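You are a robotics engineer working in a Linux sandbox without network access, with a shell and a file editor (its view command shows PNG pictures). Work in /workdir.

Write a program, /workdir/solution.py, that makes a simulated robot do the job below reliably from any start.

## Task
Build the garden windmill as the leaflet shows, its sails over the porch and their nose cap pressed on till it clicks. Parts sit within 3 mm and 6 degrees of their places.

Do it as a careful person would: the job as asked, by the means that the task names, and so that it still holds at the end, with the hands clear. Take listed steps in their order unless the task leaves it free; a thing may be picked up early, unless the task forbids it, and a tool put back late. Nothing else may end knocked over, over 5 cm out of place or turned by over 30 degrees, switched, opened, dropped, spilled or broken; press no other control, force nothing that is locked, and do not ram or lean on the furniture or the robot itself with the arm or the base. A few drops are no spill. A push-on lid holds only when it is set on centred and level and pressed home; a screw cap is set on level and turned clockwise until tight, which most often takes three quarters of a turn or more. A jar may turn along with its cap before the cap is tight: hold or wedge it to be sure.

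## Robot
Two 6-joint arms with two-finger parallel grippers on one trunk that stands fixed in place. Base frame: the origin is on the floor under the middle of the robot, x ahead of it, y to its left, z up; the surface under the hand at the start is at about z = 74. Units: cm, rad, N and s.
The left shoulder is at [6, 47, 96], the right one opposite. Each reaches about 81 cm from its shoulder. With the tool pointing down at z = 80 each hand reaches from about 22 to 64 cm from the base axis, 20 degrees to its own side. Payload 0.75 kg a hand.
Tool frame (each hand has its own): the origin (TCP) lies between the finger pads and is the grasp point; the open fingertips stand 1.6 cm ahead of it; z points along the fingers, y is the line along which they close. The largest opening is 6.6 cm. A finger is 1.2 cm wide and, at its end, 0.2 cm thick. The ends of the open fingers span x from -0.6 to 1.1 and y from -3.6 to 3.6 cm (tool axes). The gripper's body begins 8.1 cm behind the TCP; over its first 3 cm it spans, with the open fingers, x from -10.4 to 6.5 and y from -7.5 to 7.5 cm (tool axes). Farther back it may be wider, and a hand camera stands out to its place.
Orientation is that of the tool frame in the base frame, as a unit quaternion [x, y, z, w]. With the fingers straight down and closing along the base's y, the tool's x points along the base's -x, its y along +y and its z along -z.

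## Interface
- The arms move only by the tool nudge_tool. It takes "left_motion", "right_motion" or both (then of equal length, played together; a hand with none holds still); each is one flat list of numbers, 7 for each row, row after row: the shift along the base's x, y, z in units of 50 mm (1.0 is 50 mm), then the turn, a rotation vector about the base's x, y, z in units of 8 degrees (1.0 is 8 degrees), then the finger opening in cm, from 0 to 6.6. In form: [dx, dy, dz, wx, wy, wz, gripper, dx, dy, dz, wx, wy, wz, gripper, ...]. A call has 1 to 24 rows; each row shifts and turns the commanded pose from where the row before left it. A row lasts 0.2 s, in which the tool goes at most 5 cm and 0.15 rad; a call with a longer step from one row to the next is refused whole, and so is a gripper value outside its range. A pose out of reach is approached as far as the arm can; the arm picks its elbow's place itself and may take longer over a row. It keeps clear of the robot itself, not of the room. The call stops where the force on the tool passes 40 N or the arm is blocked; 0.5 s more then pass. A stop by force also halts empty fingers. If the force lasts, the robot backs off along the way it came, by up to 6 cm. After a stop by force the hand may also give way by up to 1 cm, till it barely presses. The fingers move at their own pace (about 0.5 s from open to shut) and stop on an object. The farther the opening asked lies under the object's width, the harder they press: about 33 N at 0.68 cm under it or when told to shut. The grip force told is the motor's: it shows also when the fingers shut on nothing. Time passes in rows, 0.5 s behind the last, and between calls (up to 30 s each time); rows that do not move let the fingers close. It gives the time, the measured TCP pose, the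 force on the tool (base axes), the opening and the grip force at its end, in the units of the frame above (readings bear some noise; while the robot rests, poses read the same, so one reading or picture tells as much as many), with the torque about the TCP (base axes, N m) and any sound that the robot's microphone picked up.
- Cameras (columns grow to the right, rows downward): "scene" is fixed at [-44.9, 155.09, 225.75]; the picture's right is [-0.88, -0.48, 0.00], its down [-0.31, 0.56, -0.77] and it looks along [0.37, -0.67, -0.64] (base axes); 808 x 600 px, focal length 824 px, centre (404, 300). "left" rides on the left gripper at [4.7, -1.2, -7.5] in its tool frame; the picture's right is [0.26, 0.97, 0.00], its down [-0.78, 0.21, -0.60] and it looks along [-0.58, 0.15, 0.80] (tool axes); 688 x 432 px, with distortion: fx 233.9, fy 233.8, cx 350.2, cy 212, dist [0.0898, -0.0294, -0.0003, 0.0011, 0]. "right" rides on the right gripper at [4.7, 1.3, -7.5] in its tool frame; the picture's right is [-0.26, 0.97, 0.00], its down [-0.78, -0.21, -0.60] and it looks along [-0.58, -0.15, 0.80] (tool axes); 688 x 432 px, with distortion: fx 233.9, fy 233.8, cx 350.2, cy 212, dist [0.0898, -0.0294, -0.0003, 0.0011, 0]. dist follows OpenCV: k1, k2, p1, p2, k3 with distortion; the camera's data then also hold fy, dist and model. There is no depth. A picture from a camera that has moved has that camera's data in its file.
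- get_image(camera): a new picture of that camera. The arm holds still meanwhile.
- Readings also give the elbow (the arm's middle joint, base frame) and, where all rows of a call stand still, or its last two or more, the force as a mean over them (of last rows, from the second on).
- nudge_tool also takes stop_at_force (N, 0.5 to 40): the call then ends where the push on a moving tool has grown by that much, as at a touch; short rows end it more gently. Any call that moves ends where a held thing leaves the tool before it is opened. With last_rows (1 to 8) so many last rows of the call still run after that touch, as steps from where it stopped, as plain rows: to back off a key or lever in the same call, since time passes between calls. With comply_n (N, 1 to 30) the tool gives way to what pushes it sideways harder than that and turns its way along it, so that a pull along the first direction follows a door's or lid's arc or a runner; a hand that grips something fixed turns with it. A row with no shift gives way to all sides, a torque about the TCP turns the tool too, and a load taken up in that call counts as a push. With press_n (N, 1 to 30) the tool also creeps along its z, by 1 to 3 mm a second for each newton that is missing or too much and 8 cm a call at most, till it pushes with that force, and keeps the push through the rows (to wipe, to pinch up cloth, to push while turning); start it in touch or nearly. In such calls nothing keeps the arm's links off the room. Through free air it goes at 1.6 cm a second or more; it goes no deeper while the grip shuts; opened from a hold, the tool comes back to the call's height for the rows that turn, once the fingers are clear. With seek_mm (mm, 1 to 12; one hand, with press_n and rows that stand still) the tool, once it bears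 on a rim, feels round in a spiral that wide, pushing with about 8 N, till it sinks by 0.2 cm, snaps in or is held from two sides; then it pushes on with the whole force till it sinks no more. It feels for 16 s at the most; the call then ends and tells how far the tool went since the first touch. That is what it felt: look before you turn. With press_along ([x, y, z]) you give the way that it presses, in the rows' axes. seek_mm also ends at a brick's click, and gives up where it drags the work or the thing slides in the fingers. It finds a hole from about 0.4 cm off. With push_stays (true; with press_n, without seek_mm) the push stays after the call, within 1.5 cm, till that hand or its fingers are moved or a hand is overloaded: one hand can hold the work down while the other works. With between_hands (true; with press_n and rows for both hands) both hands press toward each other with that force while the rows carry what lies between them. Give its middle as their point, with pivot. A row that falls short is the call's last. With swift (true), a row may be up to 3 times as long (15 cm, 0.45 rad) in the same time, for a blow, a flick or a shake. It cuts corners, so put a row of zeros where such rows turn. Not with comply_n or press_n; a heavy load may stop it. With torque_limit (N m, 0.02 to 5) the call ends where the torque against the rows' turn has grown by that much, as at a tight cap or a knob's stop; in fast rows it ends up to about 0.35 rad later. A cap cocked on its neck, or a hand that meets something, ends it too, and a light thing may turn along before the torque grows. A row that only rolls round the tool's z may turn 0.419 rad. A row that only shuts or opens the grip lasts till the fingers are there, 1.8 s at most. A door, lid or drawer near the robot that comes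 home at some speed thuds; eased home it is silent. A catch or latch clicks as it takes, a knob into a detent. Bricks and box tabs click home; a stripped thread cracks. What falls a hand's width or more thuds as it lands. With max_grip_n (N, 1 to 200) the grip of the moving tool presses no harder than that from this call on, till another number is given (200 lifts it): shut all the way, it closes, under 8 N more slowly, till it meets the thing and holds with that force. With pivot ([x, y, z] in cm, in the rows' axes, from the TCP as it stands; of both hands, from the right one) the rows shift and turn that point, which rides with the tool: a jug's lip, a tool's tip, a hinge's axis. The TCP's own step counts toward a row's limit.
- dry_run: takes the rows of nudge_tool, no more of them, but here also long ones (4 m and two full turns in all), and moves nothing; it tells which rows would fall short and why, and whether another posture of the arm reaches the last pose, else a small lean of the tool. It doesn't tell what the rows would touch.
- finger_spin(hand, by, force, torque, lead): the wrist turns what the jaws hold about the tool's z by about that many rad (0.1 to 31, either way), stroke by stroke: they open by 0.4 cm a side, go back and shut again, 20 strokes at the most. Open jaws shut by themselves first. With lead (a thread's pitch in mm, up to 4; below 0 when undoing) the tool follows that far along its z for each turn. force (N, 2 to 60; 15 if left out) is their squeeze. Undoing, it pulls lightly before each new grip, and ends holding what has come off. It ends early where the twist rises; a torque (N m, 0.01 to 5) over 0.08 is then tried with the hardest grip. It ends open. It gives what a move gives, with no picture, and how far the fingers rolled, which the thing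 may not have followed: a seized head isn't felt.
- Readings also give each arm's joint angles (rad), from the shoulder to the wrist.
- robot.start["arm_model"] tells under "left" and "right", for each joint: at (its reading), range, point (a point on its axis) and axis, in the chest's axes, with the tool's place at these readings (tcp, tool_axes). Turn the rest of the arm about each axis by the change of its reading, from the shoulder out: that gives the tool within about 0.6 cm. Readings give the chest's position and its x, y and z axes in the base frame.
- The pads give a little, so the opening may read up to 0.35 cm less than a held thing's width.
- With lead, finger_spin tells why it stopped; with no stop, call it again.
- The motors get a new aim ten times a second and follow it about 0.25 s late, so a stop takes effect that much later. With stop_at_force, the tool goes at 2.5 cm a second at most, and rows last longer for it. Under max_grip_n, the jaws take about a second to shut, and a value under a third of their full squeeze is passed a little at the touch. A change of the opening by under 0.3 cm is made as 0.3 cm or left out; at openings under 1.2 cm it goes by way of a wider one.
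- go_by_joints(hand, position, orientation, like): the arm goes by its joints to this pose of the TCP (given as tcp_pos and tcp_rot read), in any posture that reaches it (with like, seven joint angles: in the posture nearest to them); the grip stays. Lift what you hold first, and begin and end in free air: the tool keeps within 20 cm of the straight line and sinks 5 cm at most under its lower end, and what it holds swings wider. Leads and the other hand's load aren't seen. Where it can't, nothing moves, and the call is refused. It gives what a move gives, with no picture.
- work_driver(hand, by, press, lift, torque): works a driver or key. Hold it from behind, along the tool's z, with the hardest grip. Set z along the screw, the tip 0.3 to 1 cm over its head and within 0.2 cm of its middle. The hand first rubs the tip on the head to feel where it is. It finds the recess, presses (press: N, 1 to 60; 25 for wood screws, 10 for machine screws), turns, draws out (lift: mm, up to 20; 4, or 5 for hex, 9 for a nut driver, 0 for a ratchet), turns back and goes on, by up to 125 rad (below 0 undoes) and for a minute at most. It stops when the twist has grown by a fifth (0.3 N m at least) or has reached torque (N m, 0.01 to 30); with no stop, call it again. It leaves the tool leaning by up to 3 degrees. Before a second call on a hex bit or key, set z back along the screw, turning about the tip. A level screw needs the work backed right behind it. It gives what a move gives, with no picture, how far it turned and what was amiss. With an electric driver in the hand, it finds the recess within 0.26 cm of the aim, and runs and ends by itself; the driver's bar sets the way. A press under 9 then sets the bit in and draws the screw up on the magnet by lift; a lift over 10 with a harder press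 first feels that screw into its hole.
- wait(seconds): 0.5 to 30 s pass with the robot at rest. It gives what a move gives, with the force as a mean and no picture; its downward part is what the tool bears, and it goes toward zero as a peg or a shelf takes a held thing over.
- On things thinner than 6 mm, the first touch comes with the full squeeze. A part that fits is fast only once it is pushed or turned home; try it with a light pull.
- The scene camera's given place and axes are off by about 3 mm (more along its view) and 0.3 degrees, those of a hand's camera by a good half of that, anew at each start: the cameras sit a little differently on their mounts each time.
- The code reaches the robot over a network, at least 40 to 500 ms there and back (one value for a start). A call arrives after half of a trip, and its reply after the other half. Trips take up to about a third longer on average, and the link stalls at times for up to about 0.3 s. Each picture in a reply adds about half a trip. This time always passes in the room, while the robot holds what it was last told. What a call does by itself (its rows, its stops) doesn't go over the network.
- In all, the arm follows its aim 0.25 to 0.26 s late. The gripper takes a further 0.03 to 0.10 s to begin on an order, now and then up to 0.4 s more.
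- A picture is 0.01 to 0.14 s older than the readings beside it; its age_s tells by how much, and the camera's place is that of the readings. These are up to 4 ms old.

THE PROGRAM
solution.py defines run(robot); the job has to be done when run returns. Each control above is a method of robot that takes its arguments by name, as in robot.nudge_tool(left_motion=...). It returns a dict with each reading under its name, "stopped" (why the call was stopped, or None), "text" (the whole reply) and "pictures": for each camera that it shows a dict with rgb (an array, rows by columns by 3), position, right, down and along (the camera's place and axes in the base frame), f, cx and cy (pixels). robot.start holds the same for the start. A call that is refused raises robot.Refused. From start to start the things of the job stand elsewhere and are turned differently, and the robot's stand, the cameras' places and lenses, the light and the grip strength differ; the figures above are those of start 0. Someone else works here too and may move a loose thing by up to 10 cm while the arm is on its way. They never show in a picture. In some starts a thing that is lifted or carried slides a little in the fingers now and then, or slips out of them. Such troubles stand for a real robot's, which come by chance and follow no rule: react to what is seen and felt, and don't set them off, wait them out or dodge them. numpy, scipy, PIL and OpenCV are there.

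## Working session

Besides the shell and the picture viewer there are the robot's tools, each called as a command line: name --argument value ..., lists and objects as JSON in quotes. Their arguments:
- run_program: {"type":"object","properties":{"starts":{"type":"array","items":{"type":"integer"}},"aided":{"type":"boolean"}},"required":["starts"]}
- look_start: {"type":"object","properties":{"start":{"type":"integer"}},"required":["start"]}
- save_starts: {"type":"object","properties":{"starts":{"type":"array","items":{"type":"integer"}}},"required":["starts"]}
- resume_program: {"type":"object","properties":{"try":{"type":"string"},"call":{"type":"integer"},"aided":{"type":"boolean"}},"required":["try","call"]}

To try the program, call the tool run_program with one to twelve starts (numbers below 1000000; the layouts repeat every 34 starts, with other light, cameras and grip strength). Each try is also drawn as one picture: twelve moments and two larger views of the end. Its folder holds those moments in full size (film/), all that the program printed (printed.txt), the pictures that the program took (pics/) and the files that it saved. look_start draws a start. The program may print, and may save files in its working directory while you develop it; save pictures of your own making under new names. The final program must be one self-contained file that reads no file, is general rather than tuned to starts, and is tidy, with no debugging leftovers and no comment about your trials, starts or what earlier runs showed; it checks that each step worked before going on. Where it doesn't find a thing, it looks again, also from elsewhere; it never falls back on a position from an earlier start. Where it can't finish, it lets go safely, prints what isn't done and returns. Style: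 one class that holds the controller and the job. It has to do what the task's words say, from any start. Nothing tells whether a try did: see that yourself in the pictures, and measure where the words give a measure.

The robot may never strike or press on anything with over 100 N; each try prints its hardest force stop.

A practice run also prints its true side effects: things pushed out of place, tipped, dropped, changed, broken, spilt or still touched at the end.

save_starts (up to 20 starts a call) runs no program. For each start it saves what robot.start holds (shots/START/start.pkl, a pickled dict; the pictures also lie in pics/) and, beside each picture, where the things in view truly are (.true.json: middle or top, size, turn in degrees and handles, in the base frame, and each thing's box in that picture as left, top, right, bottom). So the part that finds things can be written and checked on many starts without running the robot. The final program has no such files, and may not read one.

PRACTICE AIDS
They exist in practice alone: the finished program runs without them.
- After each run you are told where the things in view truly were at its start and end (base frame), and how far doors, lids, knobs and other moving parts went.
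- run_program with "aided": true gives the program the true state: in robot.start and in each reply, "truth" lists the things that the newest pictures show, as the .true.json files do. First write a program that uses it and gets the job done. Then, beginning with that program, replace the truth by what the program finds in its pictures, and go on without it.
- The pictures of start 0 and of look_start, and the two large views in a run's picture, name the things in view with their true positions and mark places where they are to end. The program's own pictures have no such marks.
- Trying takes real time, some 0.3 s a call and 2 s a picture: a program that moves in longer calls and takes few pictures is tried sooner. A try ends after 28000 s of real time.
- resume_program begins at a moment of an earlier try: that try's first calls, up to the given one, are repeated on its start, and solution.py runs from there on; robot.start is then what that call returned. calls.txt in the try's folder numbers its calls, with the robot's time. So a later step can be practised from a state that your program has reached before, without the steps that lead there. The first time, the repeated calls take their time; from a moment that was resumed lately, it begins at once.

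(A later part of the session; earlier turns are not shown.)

```bash
cd /workdir && cat src/d_vision.py
```

```text
# ---------------------------------------------------------------- pictures

SIGHTS = np.array([(np.sin(lean) * np.cos(a), np.sin(lean) * np.sin(a), np.cos(lean))
                   for lean, count in ((0, 1), (22 * DEG, 8), (42 * DEG, 12), (60 * DEG, 16))
                   for a in np.arange(count) * 2 * np.pi / count])


def tones(rgb):
    """Brightness and two colour differences, scaled for finding edges."""
    r, g, b = rgb[..., 0], rgb[..., 1], rgb[..., 2]
    total = r + g + b + 60
    return np.stack([total / 520, 3.5 * (r - g) / total, 1.6 * (r + g - 2 * b) / total], -1)


def plain_tones(rgb):
    """Like tones, but blur mixes these evenly, so that edges stay where they are."""
    return (rgb / np.float32(255)) ** 1.4 @ np.array([(1, 3, 1.5), (1, -3, 1.5), (1, 0, -3)], np.float32)


def project(view, points):
    return points[..., :2] / np.maximum(points[..., 2:], 1e-3) * view.f + view.centre


def rays_of(view, pixels):
    return np.c_[(pixels - view.centre) / view.f, np.ones(len(pixels))]


def on_level(view, pixels, height):
    """Where the rays through these pixels meet a level plane."""
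    rays, eye = rays_of(view, pixels) @ view.pose[:3, :3].T, place_of(view.pose)
    return eye + rays * ((height - eye[Z]) / np.minimum(rays[:, Z], -1e-3))[:, None]


def find_table(views):
    """The pose of the table top: that at which wood gives way to something else all along its rim."""
    grid = np.stack(np.meshgrid(np.arange(0.0, 120), np.arange(-100.0, 101), [TABLE]), -1)[:, :, 0]
    wood, seen = 0, np.float32(0.01)
    for view in views:
        pixels = project(view, apply(inv(view.pose), grid))
        wood, seen = wood + lookup(np.sqrt(view.wood) * view.free, pixels), seen + lookup(view.free, pixels)
    wood = np.where(seen > 1, wood / seen, np.nan)
    rim = np.array([(x, y, 0) for t in np.linspace(-0.97, 0.97, 40) for side in (1, -1) for x, y in ((side, t), (t, side))])
    best = np.array([58.0, 0, 0])
    for step in (1.5, 0.4):
        stances = best + step * np.mgrid[-12:13, -18:19, -15:16].reshape(3, -1).T * (1, 1, DEG)
        inner, outer = (lookup(wood, (apply(standing(stances), rim * TABLE_HALF + by * np.trunc(rim)) - grid[0, 0])[..., :2])
                        for by in (-step - 0.3, step + 0.3))
        best = stances[np.nansum(inner - outer, 1).argmax()]
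    return standing(best)


def ahead(points):
    """Whether points lie where the table roughly is."""
    return (points[..., X] > 19) & (points[..., X] < 88) & (np.abs(points[..., Y]) < 68)


def lookup(image, pixels):
    flat = np.clip(pixels, -9, 9999).astype(np.float32).reshape(len(pixels), -1, 2)
    return cv2.remap(image, flat, None, cv2.INTER_LINEAR).reshape(pixels.shape[:-1] + image.shape[2:])


def blank_out(view, mask, corners, margin):
    """Strikes a convex solid, given in the camera's axes, from a mask."""
    front, back = corners[corners[:, Z] >= 0.3], corners[corners[:, Z] < 0.3][:, None]
    if len(front):
        cut = back + (front - back) * ((0.3 - back[..., Z]) / (front[:, Z] - back[..., Z]))[..., None]
        hull = cv2.convexHull(project(view, np.vstack([front, cut.reshape(-1, 3)])).round().astype(np.int32))
        cv2.fillConvexPoly(mask, hull, 0)
        cv2.polylines(mask, [hull], True, 0, 2 * margin + 1)


def camera_pose(picture):
    pose = move(*picture["position"])
    pose[:3, :3] = Rotation.from_matrix(np.array([picture[k] for k in ("right", "down", "along")]).T).as_matrix()
    return pose


def develop(picture):
    """A picture without lens distortion, with its tones and its light as judged by the table top."""
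    f, centre = picture["f"], np.array([picture["cx"], picture["cy"]])
    lens, ideal = (np.array([[f, 0, centre[0]], [0, fy, centre[1]], [0, 0, 1]]) for fy in (picture.get("fy", f), f))
    inner = np.pad(np.ones(np.subtract(picture["rgb"].shape[:2], 8), np.uint8), 4)
    rgb, free = (cv2.undistort(image, lens, np.array(picture.get("dist", np.zeros(5))), None, ideal)
                 for image in (np.asarray(picture["rgb"], np.uint8), inner))
    view = Bag(rgb=rgb, f=f, centre=centre, pose=camera_pose(picture), free=free * inner, light=np.ones(3),
               tone=tones(cv2.GaussianBlur(rgb.astype(np.float32), (0, 0), 0.6)),
               plain=cv2.GaussianBlur(plain_tones(rgb), (0, 0), 0.6))
    pixels = np.argwhere(free[::8, ::8])[:, ::-1] * 8
    wood = rgb[pixels[:, 1], pixels[:, 0]].astype(float)
    wood = wood[ahead(on_level(view, pixels, TABLE)) & (wood[:, 0] > 90) & (wood[:, 1] > 1.1 * wood[:, 2])]
    if len(wood) > 30:
        view.light = np.percentile(wood, 55, axis=0) / PAINTS["table"]
    view.wood = likeness(view, view.tone, np.array(PAINTS["table"]), np.float32(1))
    return view


def cast(bodies, rays):
    """Depth, paint, normal and body number where each ray first meets a (solids, pose) of the list."""
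    hit = Bag(depth=np.full(len(rays), np.inf), paint=np.zeros((len(rays), 3)) + PAINTS["table"],
              normal=np.zeros((len(rays), 3)), body=np.full(len(rays), -1))
    for number, (solids, pose) in enumerate(bodies):
        eye, along = place_of(inv(pose)), rays @ pose[:3, :3] + 1e-12
        a, b = (solids.low - eye) / along, (solids.high - eye) / along
        near = np.flatnonzero(np.minimum(a, b).max(1).clip(0) < np.minimum(np.maximum(a, b).min(1), hit.depth))
        if not len(near):
            continue
        slope = solids.planes[:, :3] @ along[near].T + 1e-12
        reach = -(solids.planes[:, :3] @ eye + solids.planes[:, 3])[:, None] / slope
        entries = np.where(slope < 0, reach, -np.inf)
        entry = np.maximum.reduceat(entries, solids.first)
        leave = np.minimum.reduceat(np.where(slope > 0, reach, np.inf), solids.first)
        entry[(entry >= leave) | (entry <= 0)] = np.inf
        solid, depth = entry.argmin(0), entry.min(0)
        face = ((entries == depth) & (solids.owner[:, None] == solid)).argmax(0)
        first = depth < hit.depth[near]
        near = near[first]
        hit.depth[near], hit.paint[near], hit.body[near] = depth[first], solids.paints[face[first]], number
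        hit.normal[near] = solids.planes[face[first], :3] @ pose[:3, :3].T
    return hit


def shaded(hit, up):
    """The colours of a cast under light from above, and how much each surface faces that light."""
    facing = np.where(hit.body < 0, 1, np.clip(hit.normal @ up, -0.2, 1))
    lit = np.maximum(facing, facing * (2 - facing))
    return hit.paint * (SIDE_LIGHT + (1 - SIDE_LIGHT) * lit[:, None]), facing


def likeness(view, seen, colours, facing):
    """From 0 to 1: how well the tones seen agree with these colours in the picture's light."""
    due = tones(np.minimum(colours * view.light, 255)).astype(np.float32)
    slack = (0.32 - 0.14 * facing).astype(np.float32)
    miss = (np.log((seen[..., 0] + 1e-3) / due[..., 0]) / slack) ** 2
    miss += ((seen[..., 1] - due[..., 1]) / (0.06 + 0.25 * np.abs(due[..., 1] - 0.24))) ** 2
    miss += ((seen[..., 2] - due[..., 2]) / (0.07 + 0.15 * np.abs(due[..., 2] - 0.47))) ** 2
    return 1 / (1 + 0.25 * miss) ** 2


def gloss_likeness(view, seen, colours, facing):
    """Like likeness, for paint, whose tops may be pale with glare."""
    glare = 85 * (facing > 0.9)[..., None]
    return np.maximum(likeness(view, seen, colours, facing), 0.6 * likeness(view, seen, colours + glare, facing))


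def templates(thing, rest=np.eye(4)):
    """For each line of sight, points on and around a thing that rests so.

    A row holds the point, the thing's colour there or next to it, how much that surface faces the light,
    whether the point is on the thing, and whether it bears the key paint.
    """
    key = rest.round(2).tobytes()
    if key not in thing.templates:
        corners, rows, random = apply(rest, thing.corners), [], np.random.default_rng(0)
        middle = (corners.min(0) + corners.max(0)) / 2
        for sight in SIGHTS:
            eye = move(*(middle + (30 + thing.radius) * sight)) @ spin(Z, np.arctan2(sight[Y], sight[X]))
            eye = eye @ spin(Y, np.arccos(sight[Z]) + np.pi)
            flat = project(Bag(f=1, centre=0), apply(inv(eye), corners))
            step = np.sqrt(np.ptp(flat, axis=0).prod()) / 36
            halo = round(0.012 / step) + 1
            grid = np.stack(np.meshgrid(*(np.arange(low - 2 * halo * step, high + 2 * halo * step, step)
                                          for low, high in zip(flat.min(0), flat.max(0))), [1.0]), -1)
            hit = cast([(thing, inv(eye) @ rest)], grid.reshape(-1, 3))
            away, nearest = distance_transform_edt(hit.body.reshape(grid.shape[:2]) < 0, return_indices=True)
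            away, nearest = away.ravel(), np.ravel_multi_index(nearest, away.shape).ravel()
            used = np.flatnonzero((away == 0) | ((away > halo) & (away <= 2 * halo)))
            colours, facing = shaded(hit, eye[Z, :3])
            _, group, sizes = np.unique(hit.paint[used] @ (1, 1e3, 1e6) + 0.5 * (facing[used] > 0.5),
                                        return_inverse=True, return_counts=True)
            share = np.cumsum(sizes[np.sort(group)] ** -0.5)
            order = np.lexsort((random.random(len(used)), group))
            drawn = used[order[np.searchsorted(share, (np.arange(120) + 0.5) / 120 * share[-1])]]
            source = nearest[drawn]
            rows.append(np.c_[apply(eye, grid.reshape(-1, 3)[drawn] * hit.depth[source, None]), colours[source],
                              facing[source], away[drawn] == 0, (hit.paint[drawn] == PAINTS[thing.key]).all(1)])
        thing.templates[key] = np.array(rows, np.float32)
    return thing.templates[key]


def match(view, template, poses, stride=1):
    """How much a picture speaks for a thing at each pose; what it doesn't show counts nothing."""
    poses = inv(view.pose) @ poses
    toward_eye = -np.einsum("nij,ni->nj", poses[:, :3, :3], place_of(poses)) - template[0, :, :3].mean(0)
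    rows = template[(toward_eye @ SIGHTS.T).argmax(1), ::stride]
    pixels = project(view, apply(poses.astype(np.float32), rows[..., :3]))
    like = gloss_likeness(view, lookup(view.tone, pixels), rows[..., 3:6], rows[..., 6])
    ground = lookup(view.ground, pixels)
    vote = 0.6 * (like - ground - 0.02) / (like + ground + 0.02) + 0.4 * (like - ground)
    return (np.where(rows[..., 7] > 0, vote, -np.maximum(vote, 0)) * lookup(view.unclaimed, pixels)).mean(1)


def search(views, thing, rest, random, allowed):
    """The likeliest poses of a thing on the table by its colours, each with the pictures that show it best."""
    template = templates(thing, rest)
    marks = template[template[..., 8 if template[..., 8].any() else 7] > 0]
    typical = marks[marks[:, 6].argsort()[[len(marks) // 3, len(marks) * 5 // 6]]]
    seeds, scores = [np.zeros((0, 3))], [np.zeros(0)]
    for view in views:
        like = np.maximum(*(gloss_likeness(view, view.tone[::2, ::2], mark[3:6], mark[6]) for mark in typical))
        like = (like - view.ground[::2, ::2]) * view.unclaimed[::2, ::2]
        pixels = np.argwhere(like > 0.1)[:, ::-1] * 2
        pixels = pixels[allowed(on_level(view, pixels, TABLE + marks[:, Z].mean()))]
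        if not len(pixels):
            continue
        _, cell, crowd = np.unique(pixels // 24 @ (1, 99), return_inverse=True, return_counts=True)
        chance = like[pixels[:, 1] // 2, pixels[:, 0] // 2].astype(float) ** 2 / np.sqrt(crowd[cell])
        count = min(8 * len(pixels), 800 + 3000 // len(views))
        pixels = pixels[random.choice(len(pixels), count, p=chance / chance.sum())]
        mark, yaw = marks[random.integers(len(marks), size=count), None, :3], random.uniform(-np.pi, np.pi, count)
        places = on_level(view, pixels, TABLE + mark[:, 0, Z]) - apply(spin(Z, yaw), mark)[:, 0]
        seeds.append(np.c_[places[:, :2], yaw])
        scores.append(np.where(allowed(places), match(view, template, standing(seeds[-1]), 3), -1))
    seeds = np.vstack(seeds)[np.argsort(-np.concatenate(scores))]
    spread = np.array([0.5 + 0.15 * thing.radius, 0.5 + 0.15 * thing.radius, 0.12 + 1 / thing.radius])

    def shown(view, spot):
        return lookup(view.unclaimed, project(view, apply(inv(view.pose) @ standing(spot), template[0, :, :3]))).mean()

    while len(seeds):
        near = length(seeds[:, :2] - seeds[0, :2]) < 2 + 0.6 * thing.radius
        spots, seeds = seeds[near][:6], seeds[~near]
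        nearest = sorted(views, key=lambda view: -shown(view, spots[0]) / length(place_of(view.pose - standing(spots[0]))))[:3]
        for scale in (1, 0.8, 0.6, 0.4, 0.3, 0.2, 0.12, 0.07):
            tries = np.repeat(spots[:max(1, round(6 * scale))], 20, axis=0)
            tries[1:] += random.normal(size=tries[1:].shape) * spread * scale
            tries = np.vstack([tries, spots[0] + np.outer(np.arange(1, 8), (0, 0, np.pi / 4))])
            score = sum(match(view, template, standing(tries)) for view in nearest)
            spots = tries[np.argsort(-score)]
        yield Bag(score=score.max() / (0.3 + sum(shown(view, spots[0]) for view in nearest)), pose=standing(spots[0]) @ rest,
                  views=[view for view in nearest if shown(view, spots[0]) > 0.25])


def all_pixels(rows, columns):
    return np.argwhere(np.ones((rows, columns)))[:, ::-1]


def as_expected(view, bodies):
    """From 0 to 1 at each pixel: how well the picture agrees with these (solids, pose) on the table."""
    tone = view.tone[::2, ::2]
    hit = cast([(solids, inv(view.pose) @ pose) for solids, pose in bodies], rays_of(view, 2 * all_pixels(*tone.shape[:2])))
    like = gloss_likeness(view, tone.reshape(-1, 3), *shaded(hit, view.pose[Z, :3]))
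    return cv2.resize(like.reshape(tone.shape[:2]), view.free.shape[::-1])


def relief(obstacles, point):
    """The heights of the table and of what stands on it round a point, as a picture from far above."""
    chart = Bag(pose=move(*point[:2], 1000) @ spin(X, np.pi), f=3000, centre=np.array([90, 90]))
    hit = cast([(solids, inv(chart.pose) @ pose) for solids, pose in obstacles], rays_of(chart, all_pixels(180, 180)))
    chart.heights = np.maximum(1000 - hit.depth, TABLE).reshape(180, 180).astype(np.float32)
    return chart


def sunk_in(chart, thing, poses):
    """How deep a thing at each pose is sunk into a relief, but for a few points that may be at an opening."""
    points = apply(poses, thing.bulk.points)
    return np.percentile(lookup(chart.heights, project(chart, apply(inv(chart.pose), points))) - points[..., Z], 96, axis=-1)


def tumbled(thing, poses, chart, scale, random):
    """The poses stirred at random, then put at heights at which the thing may lie on that relief."""
    poses = poses @ twist(random.normal(size=(len(poses), 6)) * scale * (2, 2, 1, 0.3, 0.3, 0.3))
    poses = poses[poses[:, Z, Z] > 0.75]
    sunk = sunk_in(chart, thing, poses)
    return shifted(poses, np.outer(sunk - np.clip(sunk, -1.6, 0.2), UP))


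def search_fallen(views, thing, last, chart, random):
    """A likely pose, by its colours, of a thing that has fallen from `last` onto a relief."""
    poses = np.array([upright(*place_of(last), yaw_of(last))] * 10)
    for scale in np.geomspace(1, 0.05, 10):
        poses = tumbled(thing, np.repeat(poses, 30, axis=0), chart, scale, random)
        score = sum(match(view, templates(thing), poses) for view in views)
        poses = poses[np.argsort(0.01 * length(place_of(poses - last)[:, :2]) - score)[:10]]
    return poses[0]


def visible_edges(view, bodies, most=900):
    """The edges of the first body that should show, with the change of tone due across each.

    Across the outline of a near body any change will do, since the hands' shadows and the background are not known.
    """
    thing, pose = bodies[0]
    points, tangents = apply(pose, thing.points), thing.tangents @ pose[:3, :3].T
    flat = points[:, :2] / np.maximum(points[:, 2:], 1e-3)
    along = tangents[:, :2] - flat * tangents[:, 2:]
    span = length(along) * 0.16 * view.f / np.maximum(points[:, Z], 1e-3)
    span *= (points[:, Z] > 2) & (lookup(view.free, project(view, points)) > 0)
    pitch = max(2.5, span.sum() / most)
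    used = np.flatnonzero(np.diff(np.cumsum(span) // pitch, prepend=0))
    used = used[cast(bodies, np.c_[flat[used], np.ones(len(used))]).depth > 0.998 * points[used, Z] - 0.03]
    points, flat, along = points[used], flat[used], unit(along[used])
    normals = np.c_[-along[:, 1], along[:, 0]]
    beside = np.vstack([flat + pixels / view.f * normals for pixels in (-1.5, -0.05, 0.05, 1.5)])
    hit = cast(bodies, np.c_[beside, np.ones(len(beside))])
    due = np.split(tones(np.minimum(shaded(hit, view.pose[Z, :3])[0] * view.light, 270)), 4)
    paint, normal, body = (np.split(values, 4) for values in (hit.paint, hit.normal, hit.body))
    step = (due[3] + due[2] - due[1] - due[0]) / 2
    smooth = (paint[1] == paint[2]).all(1) & ((normal[1] * normal[2]).sum(1) > 0.85)
    outline = (body[1] != body[2]) & (body[0] != body[3]) & (length(points) < 29)
    shows = (((due[3] - due[0]) * (due[2] - due[1])).sum(1) > 0.005) & ~smooth | outline
    points, normals, step, outline = points[shows], normals[shows], step[shows], outline[shows]
    slope = np.c_[normals, -(normals * flat[shows]).sum(1)] * view.f / points[:, 2:] @ pose[:3, :3]
    return Bag(pixels=project(view, points), normals=normals, step=step, level=(due[1] + due[2])[shows, 0] / 2,
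               anyhow=np.maximum(outline, 0.15 * (np.minimum(body[1], body[2])[shows] < 0)),
               due=np.clip(np.square(step).sum(1) / 0.05, 0.4 * outline, 1),
               shadowed=np.interp(length(points), (13, 20), (0.7, 0.2)), motion=np.c_[slope, np.cross(apply(inv(pose), points), slope)])


def changes_across(image, edges, reach):
    """The pixels at each half step across each edge, and how much the image changes there."""
    line = edges.pixels[:, None] + np.arange(-reach - 1, reach + 1.1, 0.5)[:, None] * edges.normals[:, None]
    along = edges.normals[:, None, ::-1] * (1, -1)
    profile = sum(lookup(image, line + side * along) for side in (-0.7, 0.7)) / 2
    return line[:, 2:-2], profile[:, 4:] - profile[:, :-4]


def edge_strength(view, edges, reach):
    """From 0 to 1 at each half pixel across each edge: how much the picture shows that edge there."""
    line, change = changes_across(view.tone, edges, reach)
    change[..., 0] *= np.clip(edges.level[:, None] / (lookup(view.tone, line)[..., 0] + 1e-3), 1, 2)
    size, hue = length(change), edges.step[:, None, 1:]
    agreement = np.clip((change * unit(edges.step)[:, None]).sum(-1) / (size + 1e-6), 0, 1) ** 2
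    by_hue = np.clip(((change[..., 1:] * hue).sum(-1) + 0.01) / (0.4 * np.square(hue).sum(-1) + 0.01), 0, 1)
    size *= np.maximum(np.maximum(agreement, by_hue * edges.shadowed[:, None]), edges.anyhow[:, None])
    size *= lookup(view.free, line)
    return size ** 2 / (size ** 2 + (0.04 + 0.18 * length(edges.step))[:, None] ** 2)


def rough_fit(view, edges, spread, random):
    """The twist, drawn from this covariance, that lays most edges on edges of the picture."""
    root = np.linalg.cholesky(spread + 1e-12 * np.eye(6))
    motion = edges.motion @ root
    scatter = np.percentile(length(motion), 80)
    reach = int(min(3.5 * scatter + 2, 36))
    some = slice(None, None, len(motion) // 130 + 1)
    strength = edge_strength(view, Bag(**{key: value[some] for key, value in vars(edges).items()}), reach)
    best, scale, rows = np.zeros((1, 6)), 1.3, np.arange(len(strength))
    while scale * scatter > 0.4:
        blurred = cv2.GaussianBlur(strength, (0, 1), max(0.6 * scale * scatter, 0.5))
        tries = np.vstack([best, best[random.integers(len(best), size=400)] + scale * random.normal(size=(400, 6))])
        columns = np.clip(np.rint(2 * (tries @ motion[some].T + reach)), 0, 4 * reach).astype(int)
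        score = blurred[rows, columns].mean(1) * np.exp(-0.006 * np.square(tries).sum(1))
        best, scale = tries[np.argsort(-score)[:6]], 0.6 * scale
    return root @ best[0]


def fine_fit(view, edges, spread, drift):
    """Robust least squares on the edges near by, for a body that has gone `drift` from its prior.

    Gives the further twist, what the picture alone tells of it, and the share of edges found.
    The seventh unknown is how far bright surfaces bleed over dark ones.
    """
    strength, size = edge_strength(view, edges, 3), length(changes_across(view.plain, edges, 3)[1])
    a, b, c = size[:, :-2], size[:, 1:-1], size[:, 2:]
    peak = (b > a) & (b >= c)
    offsets = np.arange(-2.5, 2.6, 0.5) + 0.25 * (c - a) / np.maximum(2 * b - a - c, 1e-6) * peak
    motion = np.c_[edges.motion, np.tanh(2 * edges.step[:, 0])]
    prior = np.zeros((7, 7))
    prior[:6, :6], prior[6, 6] = inv(spread + 1e-10 * np.eye(6)), 1 / 0.15 ** 2
    step, rows = np.zeros(7), np.arange(len(motion))
    for width in (2.0, 1.4, 1.0, 0.8, 0.8):
        weights = peak * strength[:, 1:-1] / (1 + ((offsets - (motion @ step)[:, None]) / width) ** 2) ** 2
        chosen = weights.argmax(1)
        weighted = motion.T * weights[rows, chosen] * 1.5
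        information, pull = weighted @ motion, weighted @ offsets[rows, chosen]
        step = np.linalg.solve(information + prior, pull - prior[:, :6] @ drift)
    seen = weights.max(1)
    share = information[:6, 6] / (information[6, 6] + prior[6, 6])
    return Bag(step=step[:6], information=information[:6, :6] - np.outer(share, information[6, :6]),
               pull=pull[:6] - share * pull[6], weights=seen, quality=seen.sum() / np.maximum(seen, edges.due).sum(),
               pixels=edges.pixels + offsets[rows, chosen, None] * edges.normals)


def fit_body(view, bodies, spread, random):
    """Fits the first body to the picture; None if too little of it shows."""
    (thing, pose), drift = bodies[0], np.zeros(6)
    edges = visible_edges(view, bodies)
    for turn in range(5):
        if len(edges.pixels) < 10:
            return None
        if turn == 0 and np.einsum("ij,jk,ik->i", edges.motion, spread, edges.motion).mean() > 1:
            step = rough_fit(view, edges, spread, random)
        else:
            fit = fine_fit(view, edges, spread, drift)
            step = fit.step
            if turn == 4 or np.abs(edges.motion @ step).max() < 1.2:
                fit.pull, fit.step = fit.pull + fit.information @ drift, drift + step
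                return fit
        drift = drift + step
        edges = visible_edges(view, [(thing, pose @ twist(drift))] + bodies[1:])


def support(fit):
    """How well a picture bears a fit out: the edges it accounts for, each counted once, times its quality."""
    crowd = np.exp(-np.square(fit.pixels[:, None] - fit.pixels).sum(-1) / 8) @ fit.weights
    return fit.quality * (fit.weights ** 2 / (crowd + 1e-6)).sum()


def far_fit(view, bodies, noise, upset, least, random):
    """The move of the first body, by up to several times an upset, that accounts for clearly more edges, or None."""
    (thing, pose), (spread, axes), found = bodies[0], upset, None
    for step in random.normal(size=(60, 6)) * spread * (3, 3, 3, 2, 2, 2):
        jump = axes @ twist(step) @ inv(axes)
        root = adjoint(inv(jump) @ axes) * spread
        fit = fit_body(view, [(thing, pose @ jump)] + bodies[1:], noise + root @ root.T, random)
        if fit and fit.quality > 0.35 and support(fit) > least:
            least, found = support(fit), jump @ twist(fit.step)
    return found


def edge_credit(view, bodies):
    """How many of the first body's edges show in the picture, less a share of those that should."""
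    edges = visible_edges(view, bodies, np.inf)
    return (edge_strength(view, edges, 1).max(1) - 0.4 * edges.due).sum() if len(edges.due) else 0


def mismatches(view, scenes, region):
    """How badly each of several scenes, drawn over a part of the picture and lit face by face as that is, agrees with it."""
    outside = np.ones_like(view.free)
    blank_out(view, outside, region, 3)
    x, y, width, height = cv2.boundingRect((view.free > outside).astype(np.uint8))
    if width * height < 30:
        return np.zeros(len(scenes))
    stride = int(np.sqrt(width * height) / 110) + 1
    window = np.s_[y:y + height:stride, x:x + width:stride]
    used, seen = (view.free > outside)[window], view.tone[window]
    rays, misses = rays_of(view, np.mgrid[window][::-1].reshape(2, -1).T), []
    for bodies in scenes:
        hit = cast(bodies, rays)
        colours = np.minimum(shaded(hit, view.pose[Z, :3])[0].reshape(seen.shape) * view.light, 255)
        faces = np.unique((hit.normal.round(2) @ (1, 1e3, 1e6))[used.ravel()], return_inverse=True)[1]
        for due, real in zip(np.moveaxis(colours, -1, 0), view.rgb[window][used].T):
            due[used] *= np.clip((np.bincount(faces, real) + 500) / (np.bincount(faces, due[used]) + 500), 0.5, 1.4)[faces]
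        real, due = (cv2.GaussianBlur(image.mean(2) * used + 1, (0, 0), 14 / stride) for image in (view.rgb[window], colours))
        colours *= (real / due)[..., None]
        miss = np.square(seen - tones(cv2.GaussianBlur(colours, (0, 0), 1.0 / stride))).sum(-1)
        misses.append(stride ** 2 * (miss / (miss + 0.3))[used].sum() - 8 * edge_credit(view, bodies))
    return np.array(misses)
```

```bash
cd /workdir && rm -rf tmp/src055a && cp -r src tmp/src055a && for f in src/*.py; do awk -v f=$(basename $f .py | cut -c1) 'length>120 && !/self.trace/{print f":"NR": "$0}' $f; done | sed -E 's/: +/: /'
```

```text
b:90: return [Bag(pose=upright(*at, depth + 0.3 * np.cos(t) + 0.5 * abs(np.sin(t)), a * DEG) @ spin(Y, np.pi + t) @ inv(PAD),
b:91: width=width, skew=0, opening=min(width + spare, WIDEST), cost=cost + (abs(t) - abs(tilts[0]) * DEG) ** 2)
b:225: shapes += [(apply(poses[other], corners), paint) for corners, paint in (thing.bulk if other in RAILINGS else thing).shapes]
c:39: return np.transpose([adjoint(inv(axes) @ frame)[:, 3 + axis] for frame, axis in zip(joint_frames(joints), JOINT_AXES)])
c:103: return np.vstack([np.c_[fingers, (0.06 + 0.02 * spare) * (1.55 - fingers[:, Z])], HAND_BALLS + (0, 0, 0, 0.5 + 0.15 * spare)])
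c:151: np.minimum.at(gap, sets[rows], distance_to(solids, apply(inv(pose), centres[sets[rows], balls])) - radii[balls])
d:42: rim = np.array([(x, y, 0) for t in np.linspace(-0.97, 0.97, 40) for side in (1, -1) for x, y in ((side, t), (t, side))])
d:46: inner, outer = (lookup(wood, (apply(standing(stances), rim * TABLE_HALF + by * np.trunc(rim)) - grid[0, 0])[..., :2])
d:222: nearest = sorted(views, key=lambda view: -shown(view, spots[0]) / length(place_of(view.pose - standing(spots[0]))))[:3]
d:229: yield Bag(score=score.max() / (0.3 + sum(shown(view, spots[0]) for view in nearest)), pose=standing(spots[0]) @ rest,
d:240: hit = cast([(solids, inv(view.pose) @ pose) for solids, pose in bodies], rays_of(view, 2 * all_pixels(*tone.shape[:2])))
d:256: return np.percentile(lookup(chart.heights, project(chart, apply(inv(chart.pose), points))) - points[..., Z], 96, axis=-1)
d:306: shadowed=np.interp(length(points), (13, 20), (0.7, 0.2)), motion=np.c_[slope, np.cross(apply(inv(pose), points), slope)])
d:418: """How badly each of several scenes, drawn over a part of the picture and lit face by face as that is, agrees with it."""
d:433: due[used] *= np.clip((np.bincount(faces, real) + 500) / (np.bincount(faces, due[used]) + 500), 0.5, 1.4)[faces]
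d:434: real, due = (cv2.GaussianBlur(image.mean(2) * used + 1, (0, 0), 14 / stride) for image in (view.rgb[window], colours))
e:45: SEARCH_ORDER = ["red", "leaflet", "deck", "rack", "cream", "floor", *STOREYS, "roof", "block", "porch", "finial", "nose"]
e:46: OUTLOOKS = ((30, 13, -15, -5), (40, 13, -15, 4), (50, 14, -18, 17), (52, 38, -15, 15), (42, 42, -15, 3), (30, 42, -15, -5))
e:166: return name in SEATS and self.pose_of(name)[Z, 3] > TABLE + (1.3 if name in ("finial", "nose", *HOLDERS) else 0.3)
e:169: """Takes the parts of the mill to have sunk back into their seats after a touch, where their play lets them lie."""
e:174: self.parts[name].pose = self.entry(seat) @ twist(np.clip(off / seat.play, -1.5, 1.5) * seat.play) @ inv(seat.lead)
e:341: ranks[name] = bool(upsets.keys() & self.chain(name)), name not in upsets, -length(np.ptp(pixels, axis=0))
e:350: view.fits = {name: fits[name] if name in fits else self.observe(view, name, upset=upsets.get(name)) for name in names}
e:371: view.pose, view.unclaimed, view.ground = self.camera(view.hand, view.joints), view.free.copy(), view.wood.copy()
e:390: found.merit = counts @ [fit.quality for fit in found.fits] / (20 + counts.sum()) + 0.5 * found.score * counts.any()
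e:409: """The best pose for a thing that has fallen from `last`: home in its seat, or on other things and maybe aslant."""
e:421: found = Bag(pose=pose, views=views, score=np.mean([match(view, templates(thing), pose[None]) for view in views]))
f:55: hand=hand, position=place_of(pose).tolist(), orientation=Rotation.from_matrix(pose[:3, :3]).as_quat().tolist(),
g:13: base, frames = (SHOULDERS[hand], joint_frames(postures)) if told else (arm.base, joint_frames(postures + arm.offsets))
g:48: away = np.maximum(length(place_of(self.tool(hand, track))[:, None] - places), length(track[:, None] - ends) / 0.1)
g:49: needed = np.minimum(np.interp(attempt, (60, 400), (1.8, 0.8)), (least - 0.3 + away / (4 + attempt / 8)).min(1))
g:116: usable &= self.clearance(hand, nearer, hand_balls(WIDEST), [(MODELS[other.load].bulk, self.pose_of(other.load))]) > 2
g:137: return np.where((room > 0.02) & (left > spare), 1.5 * (np.exp(-np.abs(room) / 0.15) + np.exp(-np.abs(left))), np.inf)
g:145: return Bag(thing=thing, poses=poses, out=out, spare=spare, tools=tools, table=table, tested=np.zeros(table.shape, bool),
g:149: """The station where a part lies, to be gripped askew by this angle; after failures, chance has a say in the grip."""
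g:169: if any(self.clearance(hand, some, hand_balls(opening, station.spare), station.obstacles + own, True).min() < 0.1
g:197: holders = [HOLDERS[name]] + [SEATS[other] for other in RAILINGS if name in RAILINGS and not self.mounted(other)]
g:198: return self.goal(name, [changed(seat, pose=seat.pose @ like) for seat in holders for like in MODELS[name].likes])
g:204: gap = gaps(centres, balls[:, 3], self.obstacles([name]) + [(YARD, pose) for pose in (self.pose_of("foot"), *keep_off)], 6)
g:210: costs = 2 * np.exp(rolls - gap[clear] / 2) + 0.01 * length(place_of(poses - self.pose_of(name))) + 2 * (1 - poses[:, Z, Z])
h:7: for x, y, heading, pitch in OUTLOOKS + self.random.uniform((-5, 0, -25, -8), (0, 4, 25, 0)) * bool(self.parts or self.failures):
h:11: usable = (joint_room(postures) > 0) & (self.clearance(hand, postures, hand_balls(WIDEST), self.obstacles()) > 2)
h:33: return self.discover(views, name, lambda points: self.on_table(points) & (length(points[..., :2] - (x, y)) < 25),
h:43: """Yields a hand whose camera looks at a place nearly along an axis, each time from another side and turned anew."""
h:71: """Looks at a part from several sides; gives whether it is still there, and notes if it has risen from its seat."""
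h:244: return joint_room(posture) > -0.08 and self.clearance(hand, posture, hand_balls(arm.width), self.obstacles([arm.load]), True) > -0.3
h:260: spot = np.r_[guesses[(fits_in(guesses[:, None] - guesses, 0.03) @ weights).argmax() * (attempt > 2)], height]
h:276: """Pushes the hands toward each other along the shaft, ever harder, till the nose clicks or they have closed in by `give`."""
h:346: self.enter(name, self.seat_pose(seat), np.add(seat.play, (0.07, 0.07, 0.12, 0.02, 0.02, 0.02)), seat.on, seat.lead)
h:467: plan = min(filter(None, self.backing(self.pose_of("roof"), self.obstacles())), key=lambda plan: plan.cost, default=None)
h:529: """What is still to be mounted, in the leaflet's order; of the railings, the farthest from the rack come first."""
```

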